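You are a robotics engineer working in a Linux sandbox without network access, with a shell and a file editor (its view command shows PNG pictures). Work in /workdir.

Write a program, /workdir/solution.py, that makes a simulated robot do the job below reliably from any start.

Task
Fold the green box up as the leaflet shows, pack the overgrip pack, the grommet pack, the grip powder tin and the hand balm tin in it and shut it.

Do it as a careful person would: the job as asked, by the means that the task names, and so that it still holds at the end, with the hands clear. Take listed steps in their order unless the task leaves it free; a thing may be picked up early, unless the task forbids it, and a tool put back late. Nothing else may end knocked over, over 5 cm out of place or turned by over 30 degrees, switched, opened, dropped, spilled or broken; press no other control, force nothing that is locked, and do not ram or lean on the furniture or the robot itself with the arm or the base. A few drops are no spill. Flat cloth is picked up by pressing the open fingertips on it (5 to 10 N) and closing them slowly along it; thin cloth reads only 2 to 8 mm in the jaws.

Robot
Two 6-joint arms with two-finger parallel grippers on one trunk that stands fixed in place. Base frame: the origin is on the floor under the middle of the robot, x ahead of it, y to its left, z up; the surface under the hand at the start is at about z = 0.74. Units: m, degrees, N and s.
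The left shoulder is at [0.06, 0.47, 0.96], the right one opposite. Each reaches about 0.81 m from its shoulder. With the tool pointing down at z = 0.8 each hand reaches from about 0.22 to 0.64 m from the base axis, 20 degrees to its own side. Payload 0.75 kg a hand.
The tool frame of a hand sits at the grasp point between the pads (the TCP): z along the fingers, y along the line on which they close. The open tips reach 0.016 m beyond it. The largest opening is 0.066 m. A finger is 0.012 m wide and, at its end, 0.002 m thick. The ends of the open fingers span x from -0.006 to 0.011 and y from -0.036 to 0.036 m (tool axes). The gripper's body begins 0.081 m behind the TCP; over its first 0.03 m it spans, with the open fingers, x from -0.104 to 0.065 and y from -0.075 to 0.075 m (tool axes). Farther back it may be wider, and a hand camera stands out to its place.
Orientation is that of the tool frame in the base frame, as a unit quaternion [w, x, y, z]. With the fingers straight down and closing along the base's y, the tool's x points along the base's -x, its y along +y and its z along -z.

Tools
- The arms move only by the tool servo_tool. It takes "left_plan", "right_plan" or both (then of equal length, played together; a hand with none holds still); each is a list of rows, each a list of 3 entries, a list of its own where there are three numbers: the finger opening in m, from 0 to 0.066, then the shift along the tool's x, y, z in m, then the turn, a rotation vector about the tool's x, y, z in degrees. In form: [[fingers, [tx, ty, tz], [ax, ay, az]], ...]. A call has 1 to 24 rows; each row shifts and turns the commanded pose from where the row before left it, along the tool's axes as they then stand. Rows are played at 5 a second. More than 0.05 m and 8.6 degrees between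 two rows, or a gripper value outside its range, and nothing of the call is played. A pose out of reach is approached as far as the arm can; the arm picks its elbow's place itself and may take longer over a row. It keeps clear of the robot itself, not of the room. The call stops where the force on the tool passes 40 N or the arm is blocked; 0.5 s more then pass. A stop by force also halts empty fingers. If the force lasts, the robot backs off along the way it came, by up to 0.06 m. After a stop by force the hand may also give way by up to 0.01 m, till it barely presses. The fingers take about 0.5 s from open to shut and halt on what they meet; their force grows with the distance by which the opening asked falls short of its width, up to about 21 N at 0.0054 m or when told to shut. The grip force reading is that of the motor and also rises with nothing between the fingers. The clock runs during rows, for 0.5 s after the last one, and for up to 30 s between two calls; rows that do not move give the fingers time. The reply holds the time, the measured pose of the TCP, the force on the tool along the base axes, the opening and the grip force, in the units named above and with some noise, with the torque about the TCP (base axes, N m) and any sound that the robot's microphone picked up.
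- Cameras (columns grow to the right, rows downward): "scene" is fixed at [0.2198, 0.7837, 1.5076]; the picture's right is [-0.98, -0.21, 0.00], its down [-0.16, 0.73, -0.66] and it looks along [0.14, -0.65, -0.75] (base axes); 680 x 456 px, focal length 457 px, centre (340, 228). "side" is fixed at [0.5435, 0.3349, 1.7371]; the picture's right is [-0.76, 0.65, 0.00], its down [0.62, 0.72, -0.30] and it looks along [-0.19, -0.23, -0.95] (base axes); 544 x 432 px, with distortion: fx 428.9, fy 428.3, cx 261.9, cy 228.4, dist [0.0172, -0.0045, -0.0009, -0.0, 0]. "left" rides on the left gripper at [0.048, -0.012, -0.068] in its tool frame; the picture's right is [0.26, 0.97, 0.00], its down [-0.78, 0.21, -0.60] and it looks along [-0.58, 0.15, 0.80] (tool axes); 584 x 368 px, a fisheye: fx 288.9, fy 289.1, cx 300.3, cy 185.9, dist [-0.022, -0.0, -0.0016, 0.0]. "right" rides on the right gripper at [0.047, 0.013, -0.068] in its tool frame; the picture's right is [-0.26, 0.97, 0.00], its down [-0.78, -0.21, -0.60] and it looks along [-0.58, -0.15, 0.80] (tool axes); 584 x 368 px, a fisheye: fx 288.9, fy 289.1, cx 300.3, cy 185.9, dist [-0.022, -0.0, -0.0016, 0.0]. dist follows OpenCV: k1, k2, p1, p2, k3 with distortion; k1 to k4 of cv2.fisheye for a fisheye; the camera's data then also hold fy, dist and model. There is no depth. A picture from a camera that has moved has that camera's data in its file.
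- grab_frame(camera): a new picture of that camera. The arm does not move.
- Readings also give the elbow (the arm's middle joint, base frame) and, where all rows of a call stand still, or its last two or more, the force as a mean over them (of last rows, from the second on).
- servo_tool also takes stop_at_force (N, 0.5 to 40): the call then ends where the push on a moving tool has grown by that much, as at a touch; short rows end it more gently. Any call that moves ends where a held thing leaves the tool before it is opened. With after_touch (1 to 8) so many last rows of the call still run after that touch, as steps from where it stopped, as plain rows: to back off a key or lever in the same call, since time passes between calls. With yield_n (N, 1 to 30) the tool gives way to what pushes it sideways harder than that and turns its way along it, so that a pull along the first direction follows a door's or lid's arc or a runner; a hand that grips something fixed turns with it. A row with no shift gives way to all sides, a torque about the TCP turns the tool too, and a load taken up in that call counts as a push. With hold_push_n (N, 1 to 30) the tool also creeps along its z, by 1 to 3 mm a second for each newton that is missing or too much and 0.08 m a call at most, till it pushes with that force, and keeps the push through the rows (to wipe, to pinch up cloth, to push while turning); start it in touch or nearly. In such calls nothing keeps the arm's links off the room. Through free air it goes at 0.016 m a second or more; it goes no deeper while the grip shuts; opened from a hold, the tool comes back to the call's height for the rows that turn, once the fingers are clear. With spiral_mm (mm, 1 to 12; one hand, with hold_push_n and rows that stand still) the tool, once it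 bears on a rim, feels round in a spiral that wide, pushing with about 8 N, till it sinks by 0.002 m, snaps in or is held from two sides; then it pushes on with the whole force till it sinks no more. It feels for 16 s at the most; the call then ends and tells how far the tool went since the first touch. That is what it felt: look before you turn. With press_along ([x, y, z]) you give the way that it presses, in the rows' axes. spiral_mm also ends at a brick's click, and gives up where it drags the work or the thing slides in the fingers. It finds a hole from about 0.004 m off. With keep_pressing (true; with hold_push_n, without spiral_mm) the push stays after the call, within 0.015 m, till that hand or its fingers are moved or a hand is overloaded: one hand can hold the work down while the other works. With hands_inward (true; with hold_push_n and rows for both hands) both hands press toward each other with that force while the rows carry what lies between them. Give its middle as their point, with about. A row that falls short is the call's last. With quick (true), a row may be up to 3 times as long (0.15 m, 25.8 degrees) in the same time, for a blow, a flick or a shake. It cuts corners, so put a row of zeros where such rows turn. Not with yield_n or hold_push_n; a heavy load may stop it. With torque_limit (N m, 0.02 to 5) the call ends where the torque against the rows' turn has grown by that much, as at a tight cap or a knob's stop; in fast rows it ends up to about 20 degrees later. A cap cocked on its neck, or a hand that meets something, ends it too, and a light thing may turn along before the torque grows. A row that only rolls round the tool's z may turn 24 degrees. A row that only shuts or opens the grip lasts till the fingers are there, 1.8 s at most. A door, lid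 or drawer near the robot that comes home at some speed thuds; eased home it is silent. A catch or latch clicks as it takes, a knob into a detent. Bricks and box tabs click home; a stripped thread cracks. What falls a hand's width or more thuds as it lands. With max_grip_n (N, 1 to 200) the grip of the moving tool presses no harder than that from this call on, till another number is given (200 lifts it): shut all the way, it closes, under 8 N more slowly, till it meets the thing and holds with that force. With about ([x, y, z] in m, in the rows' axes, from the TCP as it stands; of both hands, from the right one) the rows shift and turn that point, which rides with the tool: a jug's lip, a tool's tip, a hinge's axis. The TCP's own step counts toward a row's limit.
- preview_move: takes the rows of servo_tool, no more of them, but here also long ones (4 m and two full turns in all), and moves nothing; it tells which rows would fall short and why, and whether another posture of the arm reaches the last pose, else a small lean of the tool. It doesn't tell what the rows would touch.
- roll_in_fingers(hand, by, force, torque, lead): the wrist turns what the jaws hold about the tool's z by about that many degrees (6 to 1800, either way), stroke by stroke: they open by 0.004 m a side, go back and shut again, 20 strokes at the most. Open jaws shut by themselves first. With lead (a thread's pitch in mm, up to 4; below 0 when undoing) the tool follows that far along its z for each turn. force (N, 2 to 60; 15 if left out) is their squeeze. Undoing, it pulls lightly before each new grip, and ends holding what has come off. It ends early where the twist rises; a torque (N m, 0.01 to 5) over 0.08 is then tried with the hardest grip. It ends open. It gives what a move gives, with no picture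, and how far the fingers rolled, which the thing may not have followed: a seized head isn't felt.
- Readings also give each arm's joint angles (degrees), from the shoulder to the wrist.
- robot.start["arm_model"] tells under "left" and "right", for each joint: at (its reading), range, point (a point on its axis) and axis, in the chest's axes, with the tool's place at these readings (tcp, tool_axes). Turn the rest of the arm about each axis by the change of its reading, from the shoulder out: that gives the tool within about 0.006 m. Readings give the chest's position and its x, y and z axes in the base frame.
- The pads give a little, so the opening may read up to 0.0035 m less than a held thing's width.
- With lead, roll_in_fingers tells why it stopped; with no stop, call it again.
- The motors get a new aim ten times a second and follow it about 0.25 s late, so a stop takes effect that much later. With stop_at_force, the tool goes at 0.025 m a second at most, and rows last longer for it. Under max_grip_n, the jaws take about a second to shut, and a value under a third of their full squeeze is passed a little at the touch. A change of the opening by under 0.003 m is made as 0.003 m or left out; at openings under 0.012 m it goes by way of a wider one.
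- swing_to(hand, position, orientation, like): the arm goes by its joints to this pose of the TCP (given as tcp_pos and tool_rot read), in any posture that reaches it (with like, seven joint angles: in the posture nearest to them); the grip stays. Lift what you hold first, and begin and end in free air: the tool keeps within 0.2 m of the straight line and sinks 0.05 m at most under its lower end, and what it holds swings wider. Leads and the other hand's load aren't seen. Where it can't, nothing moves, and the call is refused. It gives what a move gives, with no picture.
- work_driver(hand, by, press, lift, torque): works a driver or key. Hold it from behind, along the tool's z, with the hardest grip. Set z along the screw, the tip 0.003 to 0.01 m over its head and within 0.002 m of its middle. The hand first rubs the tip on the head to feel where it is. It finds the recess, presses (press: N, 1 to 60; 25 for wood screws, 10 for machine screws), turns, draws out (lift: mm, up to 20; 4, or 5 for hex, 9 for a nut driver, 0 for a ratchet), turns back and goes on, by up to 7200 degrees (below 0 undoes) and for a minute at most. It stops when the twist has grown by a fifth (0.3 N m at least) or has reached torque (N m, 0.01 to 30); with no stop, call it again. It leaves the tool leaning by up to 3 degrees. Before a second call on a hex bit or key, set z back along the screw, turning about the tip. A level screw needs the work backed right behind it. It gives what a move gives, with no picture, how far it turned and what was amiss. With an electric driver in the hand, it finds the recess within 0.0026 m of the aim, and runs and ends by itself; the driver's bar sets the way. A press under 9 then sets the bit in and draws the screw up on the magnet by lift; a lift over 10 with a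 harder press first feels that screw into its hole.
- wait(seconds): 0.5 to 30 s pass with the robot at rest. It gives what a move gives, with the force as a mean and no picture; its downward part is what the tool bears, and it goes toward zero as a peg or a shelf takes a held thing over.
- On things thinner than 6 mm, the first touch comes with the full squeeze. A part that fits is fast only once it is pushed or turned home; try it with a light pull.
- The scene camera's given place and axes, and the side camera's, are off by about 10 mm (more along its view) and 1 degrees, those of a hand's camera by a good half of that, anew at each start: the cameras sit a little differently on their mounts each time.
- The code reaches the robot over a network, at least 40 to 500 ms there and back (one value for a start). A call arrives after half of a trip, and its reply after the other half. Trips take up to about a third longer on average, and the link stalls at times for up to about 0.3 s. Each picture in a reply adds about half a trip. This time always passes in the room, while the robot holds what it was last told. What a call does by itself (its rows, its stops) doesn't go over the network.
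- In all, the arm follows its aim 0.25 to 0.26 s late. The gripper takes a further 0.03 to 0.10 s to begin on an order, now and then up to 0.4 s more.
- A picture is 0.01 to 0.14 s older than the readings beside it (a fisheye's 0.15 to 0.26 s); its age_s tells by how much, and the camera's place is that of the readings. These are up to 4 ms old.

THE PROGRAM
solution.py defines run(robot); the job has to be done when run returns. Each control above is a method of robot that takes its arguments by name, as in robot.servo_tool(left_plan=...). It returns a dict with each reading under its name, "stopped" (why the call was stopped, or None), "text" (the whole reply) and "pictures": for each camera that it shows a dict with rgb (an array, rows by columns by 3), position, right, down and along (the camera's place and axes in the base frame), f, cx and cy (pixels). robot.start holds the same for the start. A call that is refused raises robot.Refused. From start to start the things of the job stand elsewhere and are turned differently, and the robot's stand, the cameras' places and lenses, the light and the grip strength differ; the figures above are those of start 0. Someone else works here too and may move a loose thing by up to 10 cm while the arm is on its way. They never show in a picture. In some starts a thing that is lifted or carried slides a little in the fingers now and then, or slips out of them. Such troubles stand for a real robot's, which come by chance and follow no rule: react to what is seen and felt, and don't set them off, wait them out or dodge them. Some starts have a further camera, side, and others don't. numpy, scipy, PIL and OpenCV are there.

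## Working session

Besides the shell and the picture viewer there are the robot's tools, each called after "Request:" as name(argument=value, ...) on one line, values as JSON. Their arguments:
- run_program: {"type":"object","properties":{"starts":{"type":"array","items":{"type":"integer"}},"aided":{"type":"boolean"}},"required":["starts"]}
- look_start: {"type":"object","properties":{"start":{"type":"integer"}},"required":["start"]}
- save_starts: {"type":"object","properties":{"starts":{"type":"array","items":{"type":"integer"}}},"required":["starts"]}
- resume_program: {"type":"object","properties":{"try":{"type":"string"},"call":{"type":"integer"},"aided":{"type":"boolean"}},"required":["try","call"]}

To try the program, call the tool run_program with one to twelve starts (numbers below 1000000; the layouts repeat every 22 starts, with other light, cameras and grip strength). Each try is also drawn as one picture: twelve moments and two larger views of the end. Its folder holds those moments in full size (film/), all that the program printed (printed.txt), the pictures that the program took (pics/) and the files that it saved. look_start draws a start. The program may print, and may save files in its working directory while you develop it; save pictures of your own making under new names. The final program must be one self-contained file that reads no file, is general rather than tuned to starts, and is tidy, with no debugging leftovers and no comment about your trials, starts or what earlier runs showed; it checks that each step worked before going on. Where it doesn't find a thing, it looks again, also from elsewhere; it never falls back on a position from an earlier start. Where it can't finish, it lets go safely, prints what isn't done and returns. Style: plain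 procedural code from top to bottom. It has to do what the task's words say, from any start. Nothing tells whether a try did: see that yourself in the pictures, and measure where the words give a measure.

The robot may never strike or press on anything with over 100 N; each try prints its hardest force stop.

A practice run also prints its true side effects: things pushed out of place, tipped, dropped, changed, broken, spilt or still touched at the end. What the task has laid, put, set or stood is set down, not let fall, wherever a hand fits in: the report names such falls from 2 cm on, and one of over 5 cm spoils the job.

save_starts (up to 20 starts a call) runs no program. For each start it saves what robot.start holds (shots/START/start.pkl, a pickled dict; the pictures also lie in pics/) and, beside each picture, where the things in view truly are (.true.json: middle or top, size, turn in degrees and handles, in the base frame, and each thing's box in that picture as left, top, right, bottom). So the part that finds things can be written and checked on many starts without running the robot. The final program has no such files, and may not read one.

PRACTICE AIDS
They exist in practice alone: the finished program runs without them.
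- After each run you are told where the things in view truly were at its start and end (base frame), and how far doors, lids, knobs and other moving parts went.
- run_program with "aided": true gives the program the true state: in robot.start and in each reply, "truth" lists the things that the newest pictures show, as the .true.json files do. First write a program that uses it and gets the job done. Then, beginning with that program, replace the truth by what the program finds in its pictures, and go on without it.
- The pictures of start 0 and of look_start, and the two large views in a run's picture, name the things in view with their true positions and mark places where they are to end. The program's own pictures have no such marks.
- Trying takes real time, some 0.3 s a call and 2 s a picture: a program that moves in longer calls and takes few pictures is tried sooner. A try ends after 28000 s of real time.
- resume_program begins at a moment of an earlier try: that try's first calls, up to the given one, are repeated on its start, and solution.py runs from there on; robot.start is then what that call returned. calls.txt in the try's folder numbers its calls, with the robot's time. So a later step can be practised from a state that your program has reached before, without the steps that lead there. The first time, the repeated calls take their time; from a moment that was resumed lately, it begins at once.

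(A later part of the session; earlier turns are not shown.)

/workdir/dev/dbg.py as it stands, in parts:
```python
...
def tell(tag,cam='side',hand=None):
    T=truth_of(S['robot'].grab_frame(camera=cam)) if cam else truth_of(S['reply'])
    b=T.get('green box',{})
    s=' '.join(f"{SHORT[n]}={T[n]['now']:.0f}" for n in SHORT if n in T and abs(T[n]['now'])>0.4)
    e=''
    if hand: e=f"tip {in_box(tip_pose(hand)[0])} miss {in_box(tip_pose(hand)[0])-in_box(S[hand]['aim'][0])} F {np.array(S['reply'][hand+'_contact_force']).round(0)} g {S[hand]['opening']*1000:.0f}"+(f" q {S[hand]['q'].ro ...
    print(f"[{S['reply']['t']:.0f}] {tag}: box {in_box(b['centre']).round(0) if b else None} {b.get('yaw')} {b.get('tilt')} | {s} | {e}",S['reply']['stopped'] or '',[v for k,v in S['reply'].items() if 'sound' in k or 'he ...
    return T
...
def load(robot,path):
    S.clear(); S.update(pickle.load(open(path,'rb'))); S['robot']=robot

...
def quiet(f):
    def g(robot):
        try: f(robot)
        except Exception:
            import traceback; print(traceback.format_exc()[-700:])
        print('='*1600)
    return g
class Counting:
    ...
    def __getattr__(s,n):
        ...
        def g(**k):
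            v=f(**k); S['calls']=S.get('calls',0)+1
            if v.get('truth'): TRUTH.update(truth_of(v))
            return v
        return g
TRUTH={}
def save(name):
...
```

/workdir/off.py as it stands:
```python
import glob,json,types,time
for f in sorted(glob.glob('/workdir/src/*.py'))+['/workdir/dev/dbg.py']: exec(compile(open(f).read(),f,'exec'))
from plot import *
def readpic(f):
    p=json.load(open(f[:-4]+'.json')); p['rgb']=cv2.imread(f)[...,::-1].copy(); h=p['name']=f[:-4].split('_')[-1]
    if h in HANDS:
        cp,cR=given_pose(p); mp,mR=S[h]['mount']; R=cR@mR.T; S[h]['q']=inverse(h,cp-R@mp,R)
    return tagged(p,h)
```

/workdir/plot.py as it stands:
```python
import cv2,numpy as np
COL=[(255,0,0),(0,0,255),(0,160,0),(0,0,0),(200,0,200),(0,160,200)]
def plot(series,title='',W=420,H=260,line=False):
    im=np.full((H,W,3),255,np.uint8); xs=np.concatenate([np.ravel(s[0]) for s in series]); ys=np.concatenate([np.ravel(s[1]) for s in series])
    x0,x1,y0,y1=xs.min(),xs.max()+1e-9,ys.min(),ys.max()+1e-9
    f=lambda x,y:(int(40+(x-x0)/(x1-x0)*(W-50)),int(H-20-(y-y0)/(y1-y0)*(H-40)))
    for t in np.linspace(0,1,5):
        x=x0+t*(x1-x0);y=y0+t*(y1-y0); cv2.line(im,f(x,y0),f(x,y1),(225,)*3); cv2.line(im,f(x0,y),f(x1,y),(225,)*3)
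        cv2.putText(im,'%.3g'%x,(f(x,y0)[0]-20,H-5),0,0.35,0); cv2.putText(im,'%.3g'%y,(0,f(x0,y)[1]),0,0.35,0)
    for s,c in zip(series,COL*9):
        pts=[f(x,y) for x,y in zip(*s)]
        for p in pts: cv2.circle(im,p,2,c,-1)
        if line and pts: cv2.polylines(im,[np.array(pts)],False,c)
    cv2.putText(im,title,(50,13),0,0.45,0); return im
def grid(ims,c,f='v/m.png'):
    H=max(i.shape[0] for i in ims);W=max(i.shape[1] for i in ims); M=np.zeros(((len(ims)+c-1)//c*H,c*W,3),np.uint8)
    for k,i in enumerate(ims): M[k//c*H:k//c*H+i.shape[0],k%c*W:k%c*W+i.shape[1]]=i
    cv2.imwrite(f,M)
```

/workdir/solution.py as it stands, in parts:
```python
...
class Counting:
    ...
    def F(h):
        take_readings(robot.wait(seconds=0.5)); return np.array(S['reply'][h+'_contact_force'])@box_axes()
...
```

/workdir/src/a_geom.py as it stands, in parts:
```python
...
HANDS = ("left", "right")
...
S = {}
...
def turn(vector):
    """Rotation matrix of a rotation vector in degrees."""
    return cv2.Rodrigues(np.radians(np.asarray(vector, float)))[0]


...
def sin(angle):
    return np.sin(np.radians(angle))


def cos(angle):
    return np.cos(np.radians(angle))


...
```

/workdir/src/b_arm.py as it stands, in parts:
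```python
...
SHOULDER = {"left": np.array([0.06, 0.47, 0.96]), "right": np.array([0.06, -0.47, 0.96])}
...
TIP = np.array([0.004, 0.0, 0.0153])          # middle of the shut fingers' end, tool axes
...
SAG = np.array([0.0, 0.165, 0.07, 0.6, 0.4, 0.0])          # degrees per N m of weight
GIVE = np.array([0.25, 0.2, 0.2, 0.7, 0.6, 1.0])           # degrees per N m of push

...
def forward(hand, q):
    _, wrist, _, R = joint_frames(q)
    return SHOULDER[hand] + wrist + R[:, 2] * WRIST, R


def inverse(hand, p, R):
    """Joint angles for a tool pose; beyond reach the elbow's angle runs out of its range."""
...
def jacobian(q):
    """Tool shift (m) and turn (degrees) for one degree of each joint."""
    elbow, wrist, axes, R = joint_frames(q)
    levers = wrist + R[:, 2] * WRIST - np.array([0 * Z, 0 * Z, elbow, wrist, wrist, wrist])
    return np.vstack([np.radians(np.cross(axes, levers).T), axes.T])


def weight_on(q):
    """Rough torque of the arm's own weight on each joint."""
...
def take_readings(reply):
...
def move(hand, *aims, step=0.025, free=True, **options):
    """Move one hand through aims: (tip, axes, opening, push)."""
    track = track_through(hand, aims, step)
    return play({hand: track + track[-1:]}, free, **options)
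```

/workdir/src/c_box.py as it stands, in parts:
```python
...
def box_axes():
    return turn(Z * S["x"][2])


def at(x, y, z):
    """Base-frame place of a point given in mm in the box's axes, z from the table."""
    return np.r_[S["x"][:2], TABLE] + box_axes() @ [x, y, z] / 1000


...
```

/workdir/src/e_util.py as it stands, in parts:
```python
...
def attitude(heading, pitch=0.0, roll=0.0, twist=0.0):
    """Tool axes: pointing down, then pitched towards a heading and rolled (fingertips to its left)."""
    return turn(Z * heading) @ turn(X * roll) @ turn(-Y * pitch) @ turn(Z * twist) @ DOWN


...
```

Request:
resume_program(try="014_start1", call=52, aided=true)

```text
start 1: the program ran to its end; ended at 195 s after 71 calls; force stops 0; side effects: none; picture: runs/015_start1/film.png
truly, at the start (base frame, m): green box middle [0.375, 0.03, 0.741], turned 4.0 degrees; overgrip pack middle [0.418, -0.375, 0.758], turned 148.0 degrees; green box inside top [0.374, 0.032, 0.743], turned 4.0 degrees; grommet pack middle [0.35, -0.332, 0.758], turned 148.0 degrees; grip powder tin middle [0.475, -0.287, 0.758], turned 148.0 degrees; hand balm tin middle [0.407, -0.244, 0.758], turned 148.0 degrees; green box left side middle [0.262, 0.022, 0.741], turned to -0.0 degrees (shut 90.0, open 0.0); green box front wall middle [0.382, -0.073, 0.741], turned to -0.0 degrees (shut 90.0, open 0.0); green box back wall middle [0.367, 0.133, 0.741], turned to -0.0 degrees (shut 90.0, open 0.0); goods board middle [0.415, -0.308, 0.746], turned 148.0 degrees; green box wall top middle [0.384, -0.103, 0.741], turned to -0.0 degrees (shut 90.0, open 0.0); green box left front ear middle [0.269, -0.08, 0.741], turned to -0.0 degrees (shut 90.0, open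 0.0); green box right side middle [0.487, 0.038, 0.741], turned to -0.0 degrees (shut 90.0, open 0.0); green box left back ear middle [0.255, 0.125, 0.741], turned to 0.0 degrees (shut 90.0, open 0.0); green box inner wall middle [0.386, -0.132, 0.741], turned to -0.0 degrees (shut 90.0, open 0.0); green box right front ear middle [0.494, -0.064, 0.741], turned to -0.0 degrees (shut 90.0, open 0.0)
truly, at the end (base frame, m): green box middle [0.37, 0.04, 0.742], turned 5.0 degrees; overgrip pack middle [0.418, -0.375, 0.758], turned 148.0 degrees; green box inside top [0.37, 0.041, 0.743], turned 5.0 degrees; grommet pack middle [0.35, -0.332, 0.758], turned 148.0 degrees; grip powder tin middle [0.475, -0.287, 0.758], turned 148.0 degrees; hand balm tin middle [0.407, -0.244, 0.758], turned 148.0 degrees; green box front wall middle [0.378, -0.063, 0.742], turned to 0.0 degrees (shut 90.0, open 0.0); green box wall top middle [0.381, -0.093, 0.742], turned to -0.0 degrees (shut 90.0, open 0.0); green box right front ear middle [0.488, -0.054, 0.753], turned to 0.0 degrees (shut 90.0, open 0.0); green box inner wall middle [0.383, -0.122, 0.742], turned to -0.0 degrees (shut 90.0, open 0.0); green box right side middle [0.48, 0.049, 0.753], turned to 26.5 degrees (shut 90.0, open 0.0); green box left front ear middle [0.266, -0.072, 0.742], turned to 0.0 degrees (shut 90.0, open 0.0); green box right back ear middle [0.464, 0.145, 0.769], turned to 35.8 degrees (shut 90.0, open 0.0); green box left side middle [0.257, 0.03, 0.742], turned to 0.0 degrees (shut 90.0, open 0.0); green box back wall middle [0.361, 0.143, 0.741], turned to -0.0 degrees (shut 90.0, open 0.0); green box lid middle [0.353, 0.24, 0.741], turned to 0.0 degrees (shut 90.0, open 0.0)
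truly, parts that move: green box left side turns from 90 (shut) to 0 (open) degrees: -0 at the start, -0 to -0 on the way, 0 at the end; green box front wall turns from 90 (shut) to 0 (open) degrees: -0 at the start, -0 to -0 on the way, 0 at the end; green box back wall turns from 90 (shut) to 0 (open) degrees: -0 at the start, -0 to -0 on the way, -0 at the end; green box wall top turns from 90 (shut) to 0 (open) degrees: -0 at the start, -0 to -0 on the way, -0 at the end; green box left front ear turns from 90 (shut) to 0 (open) degrees: -0 at the start, -0 to -0 on the way, 0 at the end; green box right side turns from 90 (shut) to 0 (open) degrees: -0 at the start, -0 to 56 on the way, 26.5 at the end; green box left back ear turns from 90 (shut) to 0 (open) degrees: 0 at the start, 0 to 0 on the way, 0 at the end; green box inner wall turns from 90 (shut) to 0 (open) degrees: -0 at the start, -0 to -0 on the way, -0 at the end
[[-1.1  1.4 -0.4  0.   0.2 26.5]
 [ 1.  -0.4 -1.9  0.  -0.3 26.5]
 [-0.1 -0.6 -1.5  0.  -0.1 26.5]
 [ 0.6  1.6 -0.7  0.   0.1 26.5]
 [-0.3  0.9 -1.5  0.   1.3 26.5]]
slide 0 [ 13.1 -11.3  -5.9   0.5  12.2 -12.4  -6.6  -0.8]
slide 4 [ 12.1 -10.   -4.4  -0.9  11.5 -10.3  -4.4   1. ]
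slide 8 [14.1 -9.7 -1.7  2.4 11.8 -9.1 -1.7  1.3]
[156] slid: box [-5.  2.  1.] 5.0 0 | RS=26 RBE=36 |   
[168] drag 0 [12.3  9.7 -7.6 -1.1 12.2 10.1 -7.7 -0.7]: box [-5.  2.  2.] 5.0 0 | RS=26 RBE=36 |   
[180] drag 6 [10.6  6.8 -4.4  1.6 10.8  7.2 -3.7  0.9]: box [-19.   3.   2.] 3.0 0 | RS=26 RBE=36 |   
[192] drag 15 [14.5  8.3  2.8  2.8 12.7  6.   3.7  3.9]: box [-16.   6.   1.] 3.0 0 | RS=26 RBE=36 |   
================================================================================================================================================================================================================================================================================================================================================================================================================================================================================================================================================================================================================================================================================================================================================================================================================================================================================================================================================================================================================================================================================================================================================================================================================================================================================================================================================================================================================================================================================================================================================================================================================================================================
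```

```bash
cd /workdir; cat > dev/x3.py <<'EOF'
def run(robot):
    load(robot,'/workdir/runs/014_start1/s3.pkl')
    np.set_printoptions(precision=2)
    yaw=S['x'][2]; g=0.066
    ex,ey=box_axes().T[:2]
    def W(h):
        take_readings(robot.wait(seconds=1)); r=S['reply']
        return [np.cross(np.array(r[h+'_tcp_pos'])-SHOULDER[h],r[h+'_contact_force'])[2]+r[h+'_torque'][2], S[h]['q'][0]-inverse(h,*S[h]['command'])[0]]
    RL=attitude(yaw-90,20,-8); s=np.sign(RL[:,1]@ex); c=np.array([0.004,s*g/2,0.016])-TIP
    def aim(x,y,z,push=0*Z): return (at(x,y,z)-RL@c,RL,g,push)
    res=[]
    for z in(0,35):
        if z: move('left',aim(125,15,30+z),free=False)
        r=[]
        for x,zz in((105,34),(98,38),(92,40),(86,40),(82,40),(76,40)):
            move('left',aim(x,15,z+zz),step=0.004,free=False); r.append([*W('left'),TRUTH['right side']['now']])
        res.append(np.array(r)); move('left',aim(125,15,z+40),free=False)
    print(np.c_[res[0][:,:2]-res[1][:,:2],res[0][:,2]].T, res[1][-1]); tell('rest',None)
    move('left',aim(125,15,30),aim(105,15,34),aim(86,15,38),free=False)
    RL=attitude(yaw-90,20,0)
    for grip in(4,8):
        move('left',(at(84,15,38),RL,0.008),free=False,step=0.004); r=[]
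        for y in(25,35,45): move('left',(at(84,y,38),),free=False,step=0.004); r.append(W('left'))
        move('left',(at(84,15,38),),free=False); move('left',(None,None,0),free=False,max_grip_n=grip); tell(f'grip {S["reply"]["left_finger_force"]}',None,'left')
        for y in(25,35,45): move('left',(at(84,y,38),),free=False,step=0.004); r.append(W('left'))
        print(np.array(r).T); tell('pulled',None,'left')
EOF
./mk dev/x3.py
```

```text
(no output)
```

Request:
resume_program(try="014_start1", call=52, aided=true)

```text
start 1: the program ran to its end; ended at 186 s after 58 calls; force stops 0; side effects: kit box is still touched; kit box right side is still touched; picture: runs/016_start1/film.png
truly, at the start (base frame, m): green box middle [0.375, 0.03, 0.741], turned 4.0 degrees; overgrip pack middle [0.418, -0.375, 0.758], turned 148.0 degrees; green box inside top [0.374, 0.032, 0.743], turned 4.0 degrees; grommet pack middle [0.35, -0.332, 0.758], turned 148.0 degrees; grip powder tin middle [0.475, -0.287, 0.758], turned 148.0 degrees; hand balm tin middle [0.407, -0.244, 0.758], turned 148.0 degrees; green box left side middle [0.262, 0.022, 0.741], turned to -0.0 degrees (shut 90.0, open 0.0); green box front wall middle [0.382, -0.073, 0.741], turned to -0.0 degrees (shut 90.0, open 0.0); green box back wall middle [0.367, 0.133, 0.741], turned to -0.0 degrees (shut 90.0, open 0.0); goods board middle [0.415, -0.308, 0.746], turned 148.0 degrees; green box wall top middle [0.384, -0.103, 0.741], turned to -0.0 degrees (shut 90.0, open 0.0); green box left front ear middle [0.269, -0.08, 0.741], turned to -0.0 degrees (shut 90.0, open 0.0); green box right side middle [0.487, 0.038, 0.741], turned to -0.0 degrees (shut 90.0, open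 0.0); green box left back ear middle [0.255, 0.125, 0.741], turned to 0.0 degrees (shut 90.0, open 0.0); green box inner wall middle [0.386, -0.132, 0.741], turned to -0.0 degrees (shut 90.0, open 0.0); green box right front ear middle [0.494, -0.064, 0.741], turned to -0.0 degrees (shut 90.0, open 0.0)
truly, at the end (base frame, m): green box middle [0.362, 0.036, 0.741], turned 11.0 degrees; overgrip pack middle [0.418, -0.375, 0.758], turned 148.0 degrees; green box inside top [0.362, 0.037, 0.743], turned 11.0 degrees; grommet pack middle [0.35, -0.332, 0.758], turned 148.0 degrees; grip powder tin middle [0.475, -0.287, 0.758], turned 148.0 degrees; hand balm tin middle [0.407, -0.244, 0.758], turned 148.0 degrees; green box right side middle [0.449, 0.053, 0.768], turned to 84.7 degrees (shut 90.0, open 0.0); green box front wall middle [0.383, -0.066, 0.742], turned to 0.0 degrees (shut 90.0, open 0.0); green box wall top middle [0.389, -0.095, 0.742], turned to -0.0 degrees (shut 90.0, open 0.0); green box right back ear middle [0.413, 0.145, 0.769], turned to 36.0 degrees (shut 90.0, open 0.0); green box right front ear middle [0.47, -0.047, 0.768], turned to 0.0 degrees (shut 90.0, open 0.0); green box inner wall middle [0.395, -0.124, 0.742], turned to -0.0 degrees (shut 90.0, open 0.0); green box left front ear middle [0.272, -0.087, 0.742], turned to 0.0 degrees (shut 90.0, open 0.0); green box left side middle [0.251, 0.013, 0.742], turned to 0.0 degrees (shut 90.0, open 0.0); green box back wall middle [0.342, 0.137, 0.741], turned to 0.0 degrees (shut 90.0, open 0.0); green box left back ear middle [0.231, 0.114, 0.742], turned to 0.0 degrees (shut 90.0, open 0.0)
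truly, parts that move: green box left side turns from 90 (shut) to 0 (open) degrees: -0 at the start, -0 to -0 on the way, 0 at the end; green box front wall turns from 90 (shut) to 0 (open) degrees: -0 at the start, -0 to -0 on the way, 0 at the end; green box back wall turns from 90 (shut) to 0 (open) degrees: -0 at the start, -0 to -0 on the way, 0 at the end; green box wall top turns from 90 (shut) to 0 (open) degrees: -0 at the start, -0 to -0 on the way, -0 at the end; green box left front ear turns from 90 (shut) to 0 (open) degrees: -0 at the start, -0 to -0 on the way, 0 at the end; green box right side turns from 90 (shut) to 0 (open) degrees: -0 at the start, -0 to 92.5 on the way, 84.7 at the end; green box left back ear turns from 90 (shut) to 0 (open) degrees: 0 at the start, 0 to 0 on the way, 0 at the end; green box inner wall turns from 90 (shut) to 0 (open) degrees: -0 at the start, -0 to -0 on the way, -0 at the end
[[ 0.31  2.01  2.16  1.31  1.94  1.17]
 [ 0.99  0.65  0.6   0.65  0.52  0.59]
 [56.   67.7  74.1  81.3  85.1  92.5 ]] [ 1.6   0.24 51.2 ]
[134] rest: box [-5.  3.  1.] 5.0 0 | RS=51 RBE=36 |   
[151] grip 4.2: box [-5.  3.  1.] 5.0 0 | RS=84 RBE=36 | tip [88.25 17.38 38.93] miss [4.25 2.38 0.93] F [-8. 10.  4.] g 4  
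[[ 0.77  1.28  1.35  0.44  0.04  0.38]
 [ 0.07 -0.02  0.01 -0.28 -0.43 -0.39]]
[161] pulled: box [-5.  3.  1.] 5.0 0 | RS=88 RBE=36 | tip [84.16 41.36 41.52] miss [ 0.16 -3.64  3.52] F [ 15. -14.  -6.] g 3  
[175] grip 14.1: box [-5.  3.  1.] 5.0 0 | RS=85 RBE=36 | tip [87.36 16.16 40.25] miss [3.36 1.16 2.25] F [-13.  16.   4.] g 3  
[[ 1.17  1.23  0.89 -0.92 -2.12 -2.69]
 [-0.   -0.05 -0.09 -0.65 -1.09 -1.39]]
[185] pulled: box [-15.   9.   1.] 11.0 0 | RS=85 RBE=36 | tip [75.6  34.59 40.62] miss [ -8.4  -10.41   2.62] F [ 13. -20.  -9.] g 4  
================================================================================================================================================================================================================================================================================================================================================================================================================================================================================================================================================================================================================================================================================================================================================================================================================================================================================================================================================================================================================================================================================================================================================================================================================================================================================================================================================================================================================================================================================================================================================================================================================================================================
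```

```bash
cd /workdir
sed -i 's/^GIVE = np.array(\[0.25,/GIVE = np.array([0.37,/' src/b_arm.py
python3 - <<'EOF'
s=open('/workdir/dev/dbg.py').read()
s=s.replace("            if v.get('truth')","            if n!='grab_frame': LOG.append(dict({k:x for k,x in v.items() if k!='pictures'},call=S['calls'],tool=n,cmd={h:S[h].get('command') for h in HANDS},aim={h:S[h].get('aim') for h in HANDS}))\n            if v.get('truth')")
s=s.replace("TRUTH={}","TRUTH={}; LOG=[]")
i=s.rindex("        print('='*1600)")
s=s[:i]+"        pickle.dump(LOG,open('log.pkl','wb'))\n"+s[i:]
open('/workdir/dev/dbg.py','w').write(s)
EOF
cat > dev/x3.py <<'EOF'
def prim(name,hinge,heading,length,twist,W,cam='left'):
    h=S['x'][2]+heading; u=np.array([cos(h),sin(h),0]); H=at(*hinge,0)
    def pin(a,z,tilt,g,push=0):
        R=attitude(h,tilt,0,twist); v=u*cos(tilt)+Z*sin(tilt)
        return (H+(u*a+Z*z+v*g/2)/1000,R,g/1000,-push*Z)
    a0=length-66
    move('left',pin(a0+7,70,-5,66),pin(a0+7,20,-5,66)); robot=S['robot']; robot.grab_frame(camera=cam)
    move('left',pin(a0+7,9,-5,66),pin(a0+7,6,-5,66,3),pin(a0-3,6,-5,66,3),step=0.003,free=False); tell('touch',None,'left')
    move('left',pin(a0-3,3.7,-2,66,3),pin(a0-3,3.7,-2,66,W/2),pin(a0-3,3.7,-2,66,W),pin(a0-6,3.7,-2,63,W),pin(a0-6,3.7,-2,60,W),step=0.002,free=False); tell('pin',None,'left')
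    for t,g in((4,60),(8,60),(12,57),(17,57),(24,57),(32,54),(40,54)):
        move('left',pin(a0-6+(60-g)-t/8,3.7+2.4*sin(t),t,g,W),step=0.002,free=False); T=tell(f't{t} f{S["reply"]["left_finger_force"]}',None,'left')
        if TRUTH[name]['now']<t/2: break
    move('left',pin(-14,3.7,5,66,8),pin(-14,3.7,0,66,8),step=0.005,free=False); tell('back',cam)
    if TRUTH[name]['now']>10:
        move('left',pin(-14,3.7,3,55,15),pin(-14,4,8,35,15),pin(-12,4,14,0,12),step=0.003,free=False); tell('closed',cam,'left')
        move('left',pin(-14,4,5,50,5),step=0.005,free=False)
    move('left',pin(-14,70,0,66,0),free=False); tell('off',None)
def run(robot):
    load(robot,'/workdir/runs/006_start1/s1.pkl'); S['calls']=35
    move('right',(at(0,-250,140),))
    prim('right side',(86.5,40),0,53.2,-90,20)
EOF
./mk dev/x3.py
```

```text
(no output)
```

Request:
resume_program(try="006_start1", call=35, aided=true)

```text
start 1: the program ran to its end; ended at 75 s after 11 calls; force stops 0; side effects: none; picture: runs/017_start1/film.png
truly, at the start (base frame, m): green box middle [0.375, 0.03, 0.741], turned 4.0 degrees; overgrip pack middle [0.418, -0.375, 0.758], turned 148.0 degrees; green box inside top [0.374, 0.032, 0.743], turned 4.0 degrees; grommet pack middle [0.35, -0.332, 0.758], turned 148.0 degrees; grip powder tin middle [0.475, -0.287, 0.758], turned 148.0 degrees; hand balm tin middle [0.407, -0.244, 0.758], turned 148.0 degrees; green box left side middle [0.262, 0.022, 0.741], turned to -0.0 degrees (shut 90.0, open 0.0); green box front wall middle [0.382, -0.073, 0.741], turned to -0.0 degrees (shut 90.0, open 0.0); green box back wall middle [0.367, 0.133, 0.741], turned to -0.0 degrees (shut 90.0, open 0.0); goods board middle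 [0.415, -0.308, 0.746], turned 148.0 degrees; green box wall top middle [0.384, -0.103, 0.741], turned to -0.0 degrees (shut 90.0, open 0.0); green box left front ear middle [0.269, -0.08, 0.741], turned to -0.0 degrees (shut 90.0, open 0.0); green box right side middle [0.487, 0.038, 0.741], turned to -0.0 degrees (shut 90.0, open 0.0); green box left back ear middle [0.255, 0.125, 0.741], turned to 0.0 degrees (shut 90.0, open 0.0); green box inner wall middle [0.386, -0.132, 0.741], turned to -0.0 degrees (shut 90.0, open 0.0); green box right front ear middle [0.494, -0.064, 0.741], turned to -0.0 degrees (shut 90.0, open 0.0)
truly, at the end (base frame, m): green box middle [0.367, 0.028, 0.742], turned 4.0 degrees; overgrip pack middle [0.418, -0.375, 0.758], turned 148.0 degrees; green box inside top [0.367, 0.03, 0.743], turned 4.0 degrees; grommet pack middle [0.35, -0.332, 0.758], turned 148.0 degrees; grip powder tin middle [0.475, -0.287, 0.758], turned 148.0 degrees; hand balm tin middle [0.407, -0.244, 0.758], turned 148.0 degrees; green box right side middle [0.48, 0.036, 0.742], turned to 0.0 degrees (shut 90.0, open 0.0); green box right back ear middle [0.473, 0.138, 0.742], turned to 0.0 degrees (shut 90.0, open 0.0); green box back wall middle [0.36, 0.131, 0.742], turned to -0.0 degrees (shut 90.0, open 0.0); green box right front ear middle [0.487, -0.066, 0.742], turned to 0.0 degrees (shut 90.0, open 0.0); goods board middle [0.415, -0.308, 0.746], turned 148.0 degrees; green box inner wall middle [0.378, -0.134, 0.742], turned to -0.0 degrees (shut 90.0, open 0.0); green box right lid wing middle [0.455, 0.239, 0.742], turned to 0.0 degrees (shut 90.0, open 0.0); green box wall top middle [0.376, -0.105, 0.742], turned to -0.0 degrees (shut 90.0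, open 0.0); green box front wall middle [0.374, -0.075, 0.742], turned to 0.0 degrees (shut 90.0, open 0.0); box leaflet middle [0.674, 0.179, 0.873], turned -93.0 degrees
truly, parts that move: green box left side turns from 90 (shut) to 0 (open) degrees: -0 at the start, -0 to -0 on the way, -0 at the end; green box front wall turns from 90 (shut) to 0 (open) degrees: -0 at the start, -0 to -0 on the way, 0 at the end; green box back wall turns from 90 (shut) to 0 (open) degrees: -0 at the start, -0 to -0 on the way, -0 at the end; green box wall top turns from 90 (shut) to 0 (open) degrees: -0 at the start, -0 to -0 on the way, -0 at the end; green box left front ear turns from 90 (shut) to 0 (open) degrees: -0 at the start, -0 to -0 on the way, -0 at the end; green box right side turns from 90 (shut) to 0 (open) degrees: -0 at the start, -0 to 11.2 on the way, 0 at the end; green box left back ear turns from 90 (shut) to 0 (open) degrees: 0 at the start, 0 to 0 on the way, 0 at the end; green box inner wall turns from 90 (shut) to 0 (open) degrees: -0 at the start, -0 to -0 on the way, -0 at the end
[66] touch: box [-2.  2.  1.] 4.0 0 |  | tip [107.7  40.5   4.6] miss [4.1 0.5 1.5] F [ 22. -18.  -4.] g 66  
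[68] pin: box [-8.  4.  1.] 4.0 0 |  | tip [103.2  42.1   3.7] miss [5.5 2.1 1. ] F [ 24. -18.   8.] g 62  
[70] t4 f4.5: box [-9.  4.  1.] 5.0 0 | RS=7 | tip [101.5  42.9   6.7] miss [4.3 2.9 0.7] F [ 20. -17.   8.] g 62  
[71] t8 f3.3: box [-10.   4.   1.] 5.0 0 | RS=11 | tip [100.2  43.3   8.9] miss [3.8 3.3 0.7] F [ 19. -16.   8.] g 61  
[72] t12 f0.1: box [-11.   5.   1.] 5.0 0 |  | tip [97.7 43.4 10.5] miss [0.7 3.4 0.4] F [ 16. -14.   8.] g 57  
[74] back: box [-10.   1.   1.] 4.0 0 |  |   
[75] off: box [-10.   1.   2.] 4.0 0 |  |   
================================================================================================================================================================================================================================================================================================================================================================================================================================================================================================================================================================================================================================================================================================================================================================================================================================================================================================================================================================================================================================================================================================================================================================================================================================================================================================================================================================================================================================================================================================================================================================================================================================================================
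```

```bash
cd /workdir; cat > t14.py <<'EOF'
exec(open('off.py').read())
L=pickle.load(open(sys.argv[1]+'/log.pkl','rb')); h='left'
np.set_printoptions(precision=2)
A=[];B=[]
for r in L:
    q=np.delete(r[h+'_joint angles'],2)*np.array([-1,1,1,-1,1,-1]); J=jacobian(q)
    tau=np.degrees(J[:3].T@r[h+'_contact_force'])+J[3:].T@r[h+'_torque']; dq=q-inverse(h,*r['cmd'][h])
    print(r['call'],dq,tau); A.append(dq);B.append(tau)
print(weight_on(q),q)
EOF
python3 t14.py runs/017_start1
```

```text
36 [ 0.15  0.45  0.39  0.35 -0.38 -0.19] [-1.29  1.61  4.71  0.59  3.52  0.01]
37 [ 0.08  0.16 -0.11 -0.1   0.02 -0.14] [ 0.61 -3.34 -2.25  0.06 -0.66 -0.03]
39 [ 0.47  2.94 -1.82  0.27  0.88  0.02] [ 1.4  -3.27 -6.23  0.4  -5.6  -0.02]
40 [ 0.69  1.03 -2.64  0.08  1.1   0.11] [  1.82 -10.2  -10.39   0.25  -5.48  -0.  ]
41 [ 0.81  0.59 -1.86 -0.22  0.51  0.14] [ 0.87 -9.27 -9.83  0.15 -4.71 -0.14]
42 [ 0.84  0.62 -1.87 -0.32  0.74  0.41] [ 0.9  -8.73 -9.59  0.38 -4.47 -0.15]
43 [ 0.58  0.12 -1.1  -0.06  0.28  0.16] [ 0.55 -7.91 -8.65  0.6  -3.79 -0.08]
44 [-0.23  0.14 -1.14 -0.24  1.06  0.22] [-0.75 -0.54  5.16 -0.4   5.83  0.06]
46 [-0.04  2.85  0.2  -0.02  0.07  0.12] [0.44 4.37 2.73 0.04 0.38 0.03]
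[0.   9.68 3.74 0.04 0.05 0.  ] [-43.7  57.   42.1   1.6  81.8  41.5]
```

```bash
cd /workdir; cp dev/x3.py dev/x_prim.py; cat > dev/x3.py <<'EOF'
def raw(hand,d,w=(0,0,0)):
    p0,R0=S[hand]['command']; shift=R0.T@np.array(d)/1000; spin=R0.T@np.array(w,float)
    S[hand]['command']=(p0+R0@shift,R0@turn(spin))
    take_readings(S['robot'].servo_tool(**{hand+'_plan':[[0.0,(shift/2).tolist(),(spin/2).tolist()]]*2+[[0.0,[0,0,0],[0,0,0]]]*3}))
    if S['reply']['stopped']: raise RuntimeError(S['reply']['stopped'])
def run(robot):
    load(robot,'/workdir/runs/006_start1/s1.pkl'); S['calls']=35
    move('left',([0.45,0.42,0.82],attitude(-7),0.0)); move('left',([0.45,0.42,0.755],))
    for d in([5,0,0],[5,0,0],[-5,0,0],[-5,0,0],[0,5,0],[0,-5,0],[0,0,10],[0,0,10],[0,0,10],[0,0,-10],[0,0,-10],[0,0,-10]): raw('left',d)
    for i in range(8): raw('left',[0,0,-3])
    for e in(Y,X):
        for sg in(1,1,1,-1,-1,-1,-1,-1,-1,1,1,1): raw('left',3*sg*e)
    for e in(X,Y,Z):
        for sg in(1,1,-1,-1,-1,-1,1,1): raw('left',[0,0,0],sg*e)
    for i in range(9): raw('left',[0,0,4])
    print(S['reply']['text'])
    p,R=forward('left',S['left']['q']); p=p+[0,0,0.05]
    from scipy.spatial.transform import Rotation
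    for k in range(2):
        p=p+[0.03,0,0.02-0.05*k]
        take_readings(robot.swing_to(hand='left',position=p.tolist(),orientation=np.roll(Rotation.from_matrix(R).as_quat(),1).tolist())); print('swing',(S['reply']['left_tcp_pos']-p)*1000,S['reply']['t'])
        S['left']['command']=(p,R); LOG[-1]['cmd']['left']=(p,R)
        for d in([0,0,0],[0,0,20],[0,0,-20]): raw('left',d); print((S['reply']['left_tcp_pos']-S['left']['command'][0])*1000)
EOF
./mk dev/x3.py
cat > t14.py <<'EOF'
exec(open('off.py').read())
from scipy.optimize import least_squares
L=pickle.load(open(sys.argv[1]+'/log.pkl','rb'))[2:-8]; h='left'
np.set_printoptions(precision=2)
Q=np.array([np.delete(r[h+'_joint angles'],2)*np.array([-1,1,1,-1,1,-1]) for r in L]); F=np.array([r[h+'_contact_force'] for r in L]); M=np.array([r[h+'_torque'] for r in L])
def dq(c): return np.array([q-inverse(h,r['cmd'][h][0]+c[:3]/1000,turn(c[3:6])@r['cmd'][h][1]) for q,r in zip(Q,L)])
def model(c):
    return np.array([np.linalg.pinv(np.degrees(jacobian(q)[:3].T))@(c[6:12]*d)+c[12:15] for q,d in zip(Q,dq(c))])
s=least_squares(lambda c:np.r_[(model(c)-F).ravel(),c[:6]*3,c[11]],np.r_[np.zeros(6),3,5,4,1,1,0,0,0,0]); print(s.x,s.fun.std())
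D=dq(s.x); n=np.arange(len(L)); Fm=model(s.x)
grid([plot([(n,D[:,j]),(n,Q[:,j]-Q[20,j])],f'j{j} dq,q',line=True) for j in range(6)]+[plot([(n,F[:,j]),(n,Fm[:,j])],f'F{j}',line=True) for j in range(3)],3)
EOF
```

```text
(no output)
```

Request:
resume_program(try="006_start1", call=35, aided=true)

```text
start 1: the program ran to its end; ended at 112 s after 31 calls; force stops 1, the hardest at 40 N; side effects: none; picture: runs/018_start1/film.png
truly, at the start (base frame, m): green box middle [0.375, 0.03, 0.741], turned 4.0 degrees; overgrip pack middle [0.418, -0.375, 0.758], turned 148.0 degrees; green box inside top [0.374, 0.032, 0.743], turned 4.0 degrees; grommet pack middle [0.35, -0.332, 0.758], turned 148.0 degrees; grip powder tin middle [0.475, -0.287, 0.758], turned 148.0 degrees; hand balm tin middle [0.407, -0.244, 0.758], turned 148.0 degrees; green box left side middle [0.262, 0.022, 0.741], turned to -0.0 degrees (shut 90.0, open 0.0); green box front wall middle [0.382, -0.073, 0.741], turned to -0.0 degrees (shut 90.0, open 0.0); green box back wall middle [0.367, 0.133, 0.741], turned to -0.0 degrees (shut 90.0, open 0.0); goods board middle [0.415, -0.308, 0.746], turned 148.0 degrees; green box wall top middle [0.384, -0.103, 0.741], turned to -0.0 degrees (shut 90.0, open 0.0); green box left front ear middle [0.269, -0.08, 0.741], turned to -0.0 degrees (shut 90.0, open 0.0); green box right side middle [0.487, 0.038, 0.741], turned to -0.0 degrees (shut 90.0, open 0.0); green box left back ear middle [0.255, 0.125, 0.741], turned to 0.0 degrees (shut 90.0, open 0.0); green box inner wall middle [0.386, -0.132, 0.741], turned to -0.0 degrees (shut 90.0, open 0.0); green box right front ear middle [0.494, -0.064, 0.741], turned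 to -0.0 degrees (shut 90.0, open 0.0)
truly, at the end (base frame, m): green box middle [0.375, 0.03, 0.741], turned 4.0 degrees; overgrip pack middle [0.418, -0.375, 0.758], turned 148.0 degrees; green box inside top [0.374, 0.032, 0.743], turned 4.0 degrees; grommet pack middle [0.35, -0.332, 0.758], turned 148.0 degrees; grip powder tin middle [0.475, -0.287, 0.758], turned 148.0 degrees; hand balm tin middle [0.407, -0.244, 0.758], turned 148.0 degrees; green box front wall middle [0.382, -0.073, 0.741], turned to -0.0 degrees (shut 90.0, open 0.0); green box wall top middle [0.384, -0.103, 0.741], turned to -0.0 degrees (shut 90.0, open 0.0); green box inner wall middle [0.386, -0.132, 0.741], turned to -0.0 degrees (shut 90.0, open 0.0); green box right front ear middle [0.494, -0.064, 0.741], turned to -0.0 degrees (shut 90.0, open 0.0); green box left front ear middle [0.269, -0.08, 0.741], turned to -0.0 degrees (shut 90.0, open 0.0); green box right side middle [0.487, 0.038, 0.741], turned to -0.0 degrees (shut 90.0, open 0.0); green box lid flap middle [0.354, 0.324, 0.741], turned to 0.0 degrees (shut 90.0, open 0.0); green box left side middle [0.262, 0.022, 0.741], turned to -0.0 degrees (shut 90.0, open 0.0); green box back wall middle [0.367, 0.133, 0.741], turned to -0.0 degrees (shut 90.0, open 0.0); green box right lid wing middle [0.462, 0.241, 0.741], turned to 0.0 degrees (shut 90.0, open 0.0)
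truly, parts that move: green box left side turns from 90 (shut) to 0 (open) degrees: -0 at the start, -0 to -0 on the way, -0 at the end; green box front wall turns from 90 (shut) to 0 (open) degrees: -0 at the start, -0 to -0 on the way, -0 at the end; green box back wall turns from 90 (shut) to 0 (open) degrees: -0 at the start, -0 to -0 on the way, -0 at the end; green box wall top turns from 90 (shut) to 0 (open) degrees: -0 at the start, -0 to -0 on the way, -0 at the end; green box left front ear turns from 90 (shut) to 0 (open) degrees: -0 at the start, -0 to -0 on the way, -0 at the end; green box right side turns from 90 (shut) to 0 (open) degrees: -0 at the start, -0 to -0 on the way, -0 at the end; green box left back ear turns from 90 (shut) to 0 (open) degrees: 0 at the start, 0 to 0 on the way, 0 at the end; green box inner wall turns from 90 (shut) to 0 (open) degrees: -0 at the start, -0 to -0 on the way, -0 at the end
Traceback (most recent call last):
  File "solution.py", line 591, in g
    try: f(Counting(robot))
         ~^^^^^^^^^^^^^^^^^
  File "solution.py", line 608, in run
    for sg in(1,1,1,-1,-1,-1,-1,-1,-1,1,1,1): raw('left',3*sg*e)
                                              ~~~^^^^^^^^^^^^^^^
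  File "solution.py", line 601, in raw
    if S['reply']['stopped']: raise RuntimeError(S['reply']['stopped'])
                              ^^^^^^^^^^^^^^^^^^^^^^^^^^^^^^^^^^^^^^^^^
RuntimeError: stopped in row 3 (left hand): the force on the tool passed its limit at 40 N (the readings are from after the stop); the commanded pose is now the measured one

================================================================================================================================================================================================================================================================================================================================================================================================================================================================================================================================================================================================================================================================================================================================================================================================================================================================================================================================================================================================================================================================================================================================================================================================================================================================================================================================================================================================================================================================================================================================================================================================================================================================
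```

```bash
cd /workdir; python3 t14.py $(./last)
```

```text
[ 0.27 -0.04  0.07  0.1   0.58  0.01  1.92  2.51  7.87  3.16  4.14  0.    5.21 -0.39  6.76] 2.2152723206263256
```

View /workdir/v/m.png

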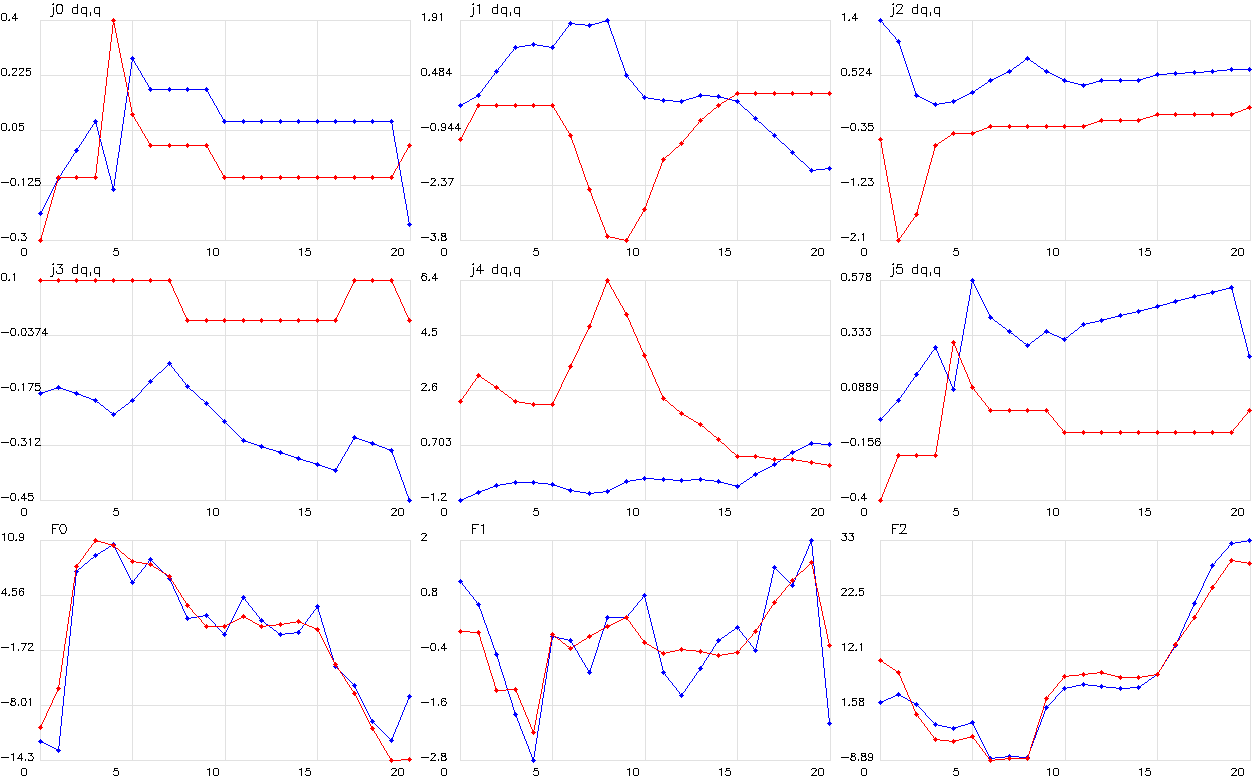

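```bash
cd /workdir; sed -i "s/for i in range(8): raw('left',\[0,0,-3\])/for i in range(5): raw('left',[0,0,-3])/" dev/x3.py; ./mk dev/x3.py; sed -i 's/np.linalg.pinv(np.degrees(jacobian(q)\[:3\].T))@(c\[6:12\]\*d)/np.linalg.pinv(np.degrees(jacobian(q)[:3].T))@(c[6:12]*d)/' t14.py
```

```text
(no output)
```

Request:
resume_program(try="006_start1", call=35, aided=true)

```text
start 1: the program ran to its end; ended at 201 s after 84 calls; force stops 0; side effects: none; picture: runs/019_start1/film.png
truly, at the start (base frame, m): green box middle [0.375, 0.03, 0.741], turned 4.0 degrees; overgrip pack middle [0.418, -0.375, 0.758], turned 148.0 degrees; green box inside top [0.374, 0.032, 0.743], turned 4.0 degrees; grommet pack middle [0.35, -0.332, 0.758], turned 148.0 degrees; grip powder tin middle [0.475, -0.287, 0.758], turned 148.0 degrees; hand balm tin middle [0.407, -0.244, 0.758], turned 148.0 degrees; green box left side middle [0.262, 0.022, 0.741], turned to -0.0 degrees (shut 90.0, open 0.0); green box front wall middle [0.382, -0.073, 0.741], turned to -0.0 degrees (shut 90.0, open 0.0); green box back wall middle [0.367, 0.133, 0.741], turned to -0.0 degrees (shut 90.0, open 0.0); goods board middle [0.415, -0.308, 0.746], turned 148.0 degrees; green box wall top middle [0.384, -0.103, 0.741], turned to -0.0 degrees (shut 90.0, open 0.0); green box left front ear middle [0.269, -0.08, 0.741], turned to -0.0 degrees (shut 90.0, open 0.0); green box right side middle [0.487, 0.038, 0.741], turned to -0.0 degrees (shut 90.0, open 0.0); green box left back ear middle [0.255, 0.125, 0.741], turned to 0.0 degrees (shut 90.0, open 0.0); green box inner wall middle [0.386, -0.132, 0.741], turned to -0.0 degrees (shut 90.0, open 0.0); green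 box right front ear middle [0.494, -0.064, 0.741], turned to -0.0 degrees (shut 90.0, open 0.0)
truly, at the end (base frame, m): green box middle [0.375, 0.03, 0.741], turned 4.0 degrees; overgrip pack middle [0.418, -0.375, 0.758], turned 148.0 degrees; green box inside top [0.374, 0.032, 0.743], turned 4.0 degrees; grommet pack middle [0.35, -0.332, 0.758], turned 148.0 degrees; grip powder tin middle [0.475, -0.287, 0.758], turned 148.0 degrees; hand balm tin middle [0.407, -0.244, 0.758], turned 148.0 degrees; green box front wall middle [0.382, -0.073, 0.741], turned to -0.0 degrees (shut 90.0, open 0.0); green box wall top middle [0.384, -0.103, 0.741], turned to -0.0 degrees (shut 90.0, open 0.0); green box inner wall middle [0.386, -0.132, 0.741], turned to -0.0 degrees (shut 90.0, open 0.0); green box right front ear middle [0.494, -0.064, 0.741], turned to -0.0 degrees (shut 90.0, open 0.0); green box left front ear middle [0.269, -0.08, 0.741], turned to -0.0 degrees (shut 90.0, open 0.0); green box right side middle [0.487, 0.038, 0.741], turned to -0.0 degrees (shut 90.0, open 0.0); green box left side middle [0.262, 0.022, 0.741], turned to -0.0 degrees (shut 90.0, open 0.0); green box back wall middle [0.367, 0.133, 0.741], turned to -0.0 degrees (shut 90.0, open 0.0); green box lid flap middle [0.354, 0.324, 0.741], turned to 0.0 degrees (shut 90.0, open 0.0); green box right lid wing middle [0.462, 0.241, 0.741], turned to 0.0 degrees (shut 90.0, open 0.0)
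truly, parts that move: green box left side turns from 90 (shut) to 0 (open) degrees: -0 at the start, -0 to -0 on the way, -0 at the end; green box front wall turns from 90 (shut) to 0 (open) degrees: -0 at the start, -0 to -0 on the way, -0 at the end; green box back wall turns from 90 (shut) to 0 (open) degrees: -0 at the start, -0 to -0 on the way, -0 at the end; green box wall top turns from 90 (shut) to 0 (open) degrees: -0 at the start, -0 to -0 on the way, -0 at the end; green box left front ear turns from 90 (shut) to 0 (open) degrees: -0 at the start, -0 to -0 on the way, -0 at the end; green box right side turns from 90 (shut) to 0 (open) degrees: -0 at the start, -0 to -0 on the way, -0 at the end; green box left back ear turns from 90 (shut) to 0 (open) degrees: 0 at the start, 0 to 0 on the way, 0 at the end; green box inner wall turns from 90 (shut) to 0 (open) degrees: -0 at the start, -0 to -0 on the way, -0 at the end
.5]
left_mean force: [1.51, 0.41, -8.3]
left_torque: [-0.02, -0.35, -0.11]
left_opening: 0.0
left_finger_force: 26.2
left_joint angles: [7.5, 28.2, 0.0, 109.7, -1.7, 45.8, 1.8]
left_elbow: [0.252, 0.4449, 1.196]
right_tcp_pos: [0.3849, -0.0359, 0.7883]
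right_tool_rot: [-0.202, 0.685, -0.663, -0.225]
right_contact_force: [-0.7, 0.3, 1.2]
right_mean force: [-0.36, -0.09, 0.24]
right_torque: [0.02, 0.01, -0.03]
right_opening: 0.066
right_finger_force: 0.1
right_joint angles: [43.8, 39.9, 0.0, 92.1, 50.7, 34.8, -87.4]
right_elbow: [0.2319, -0.3049, 1.1521]
left joints allow a turn about the tool's z of: [170.0, -170.0]
chest position: [-0.0001, 0.0002, 0.96]
chest axes: [[1.0, 0.0, 0.0], [0.0, 1.0, 0.0], [0.0, 0.0, 1.0]]
swing [ -9.4  -0.3 -19.2] 189.9
[ -8.7   0.3 -18.1]
[ -6.8   0.2 -18.9]
[-0.8 -0.8 -1.5]
swing [-7.4 -0.9 -4.1] 196.1
[-6.1 -1.  -4.5]
[ -9.4   0.1 -20.4]
[-1.1 -1.  -1.8]
================================================================================================================================================================================================================================================================================================================================================================================================================================================================================================================================================================================================================================================================================================================================================================================================================================================================================================================================================================================================================================================================================================================================================================================================================================================================================================================================================================================================================================================================================================================================================================================================================================================================
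```

```bash
cd /workdir; python3 t14.py $(./last)
```

```text
[ 0.21 -0.09 -0.54  0.32  1.15 -0.22  2.62  2.61  7.95  2.36  3.4   0.    8.95 -0.97  4.79] 2.5823446043872633
```

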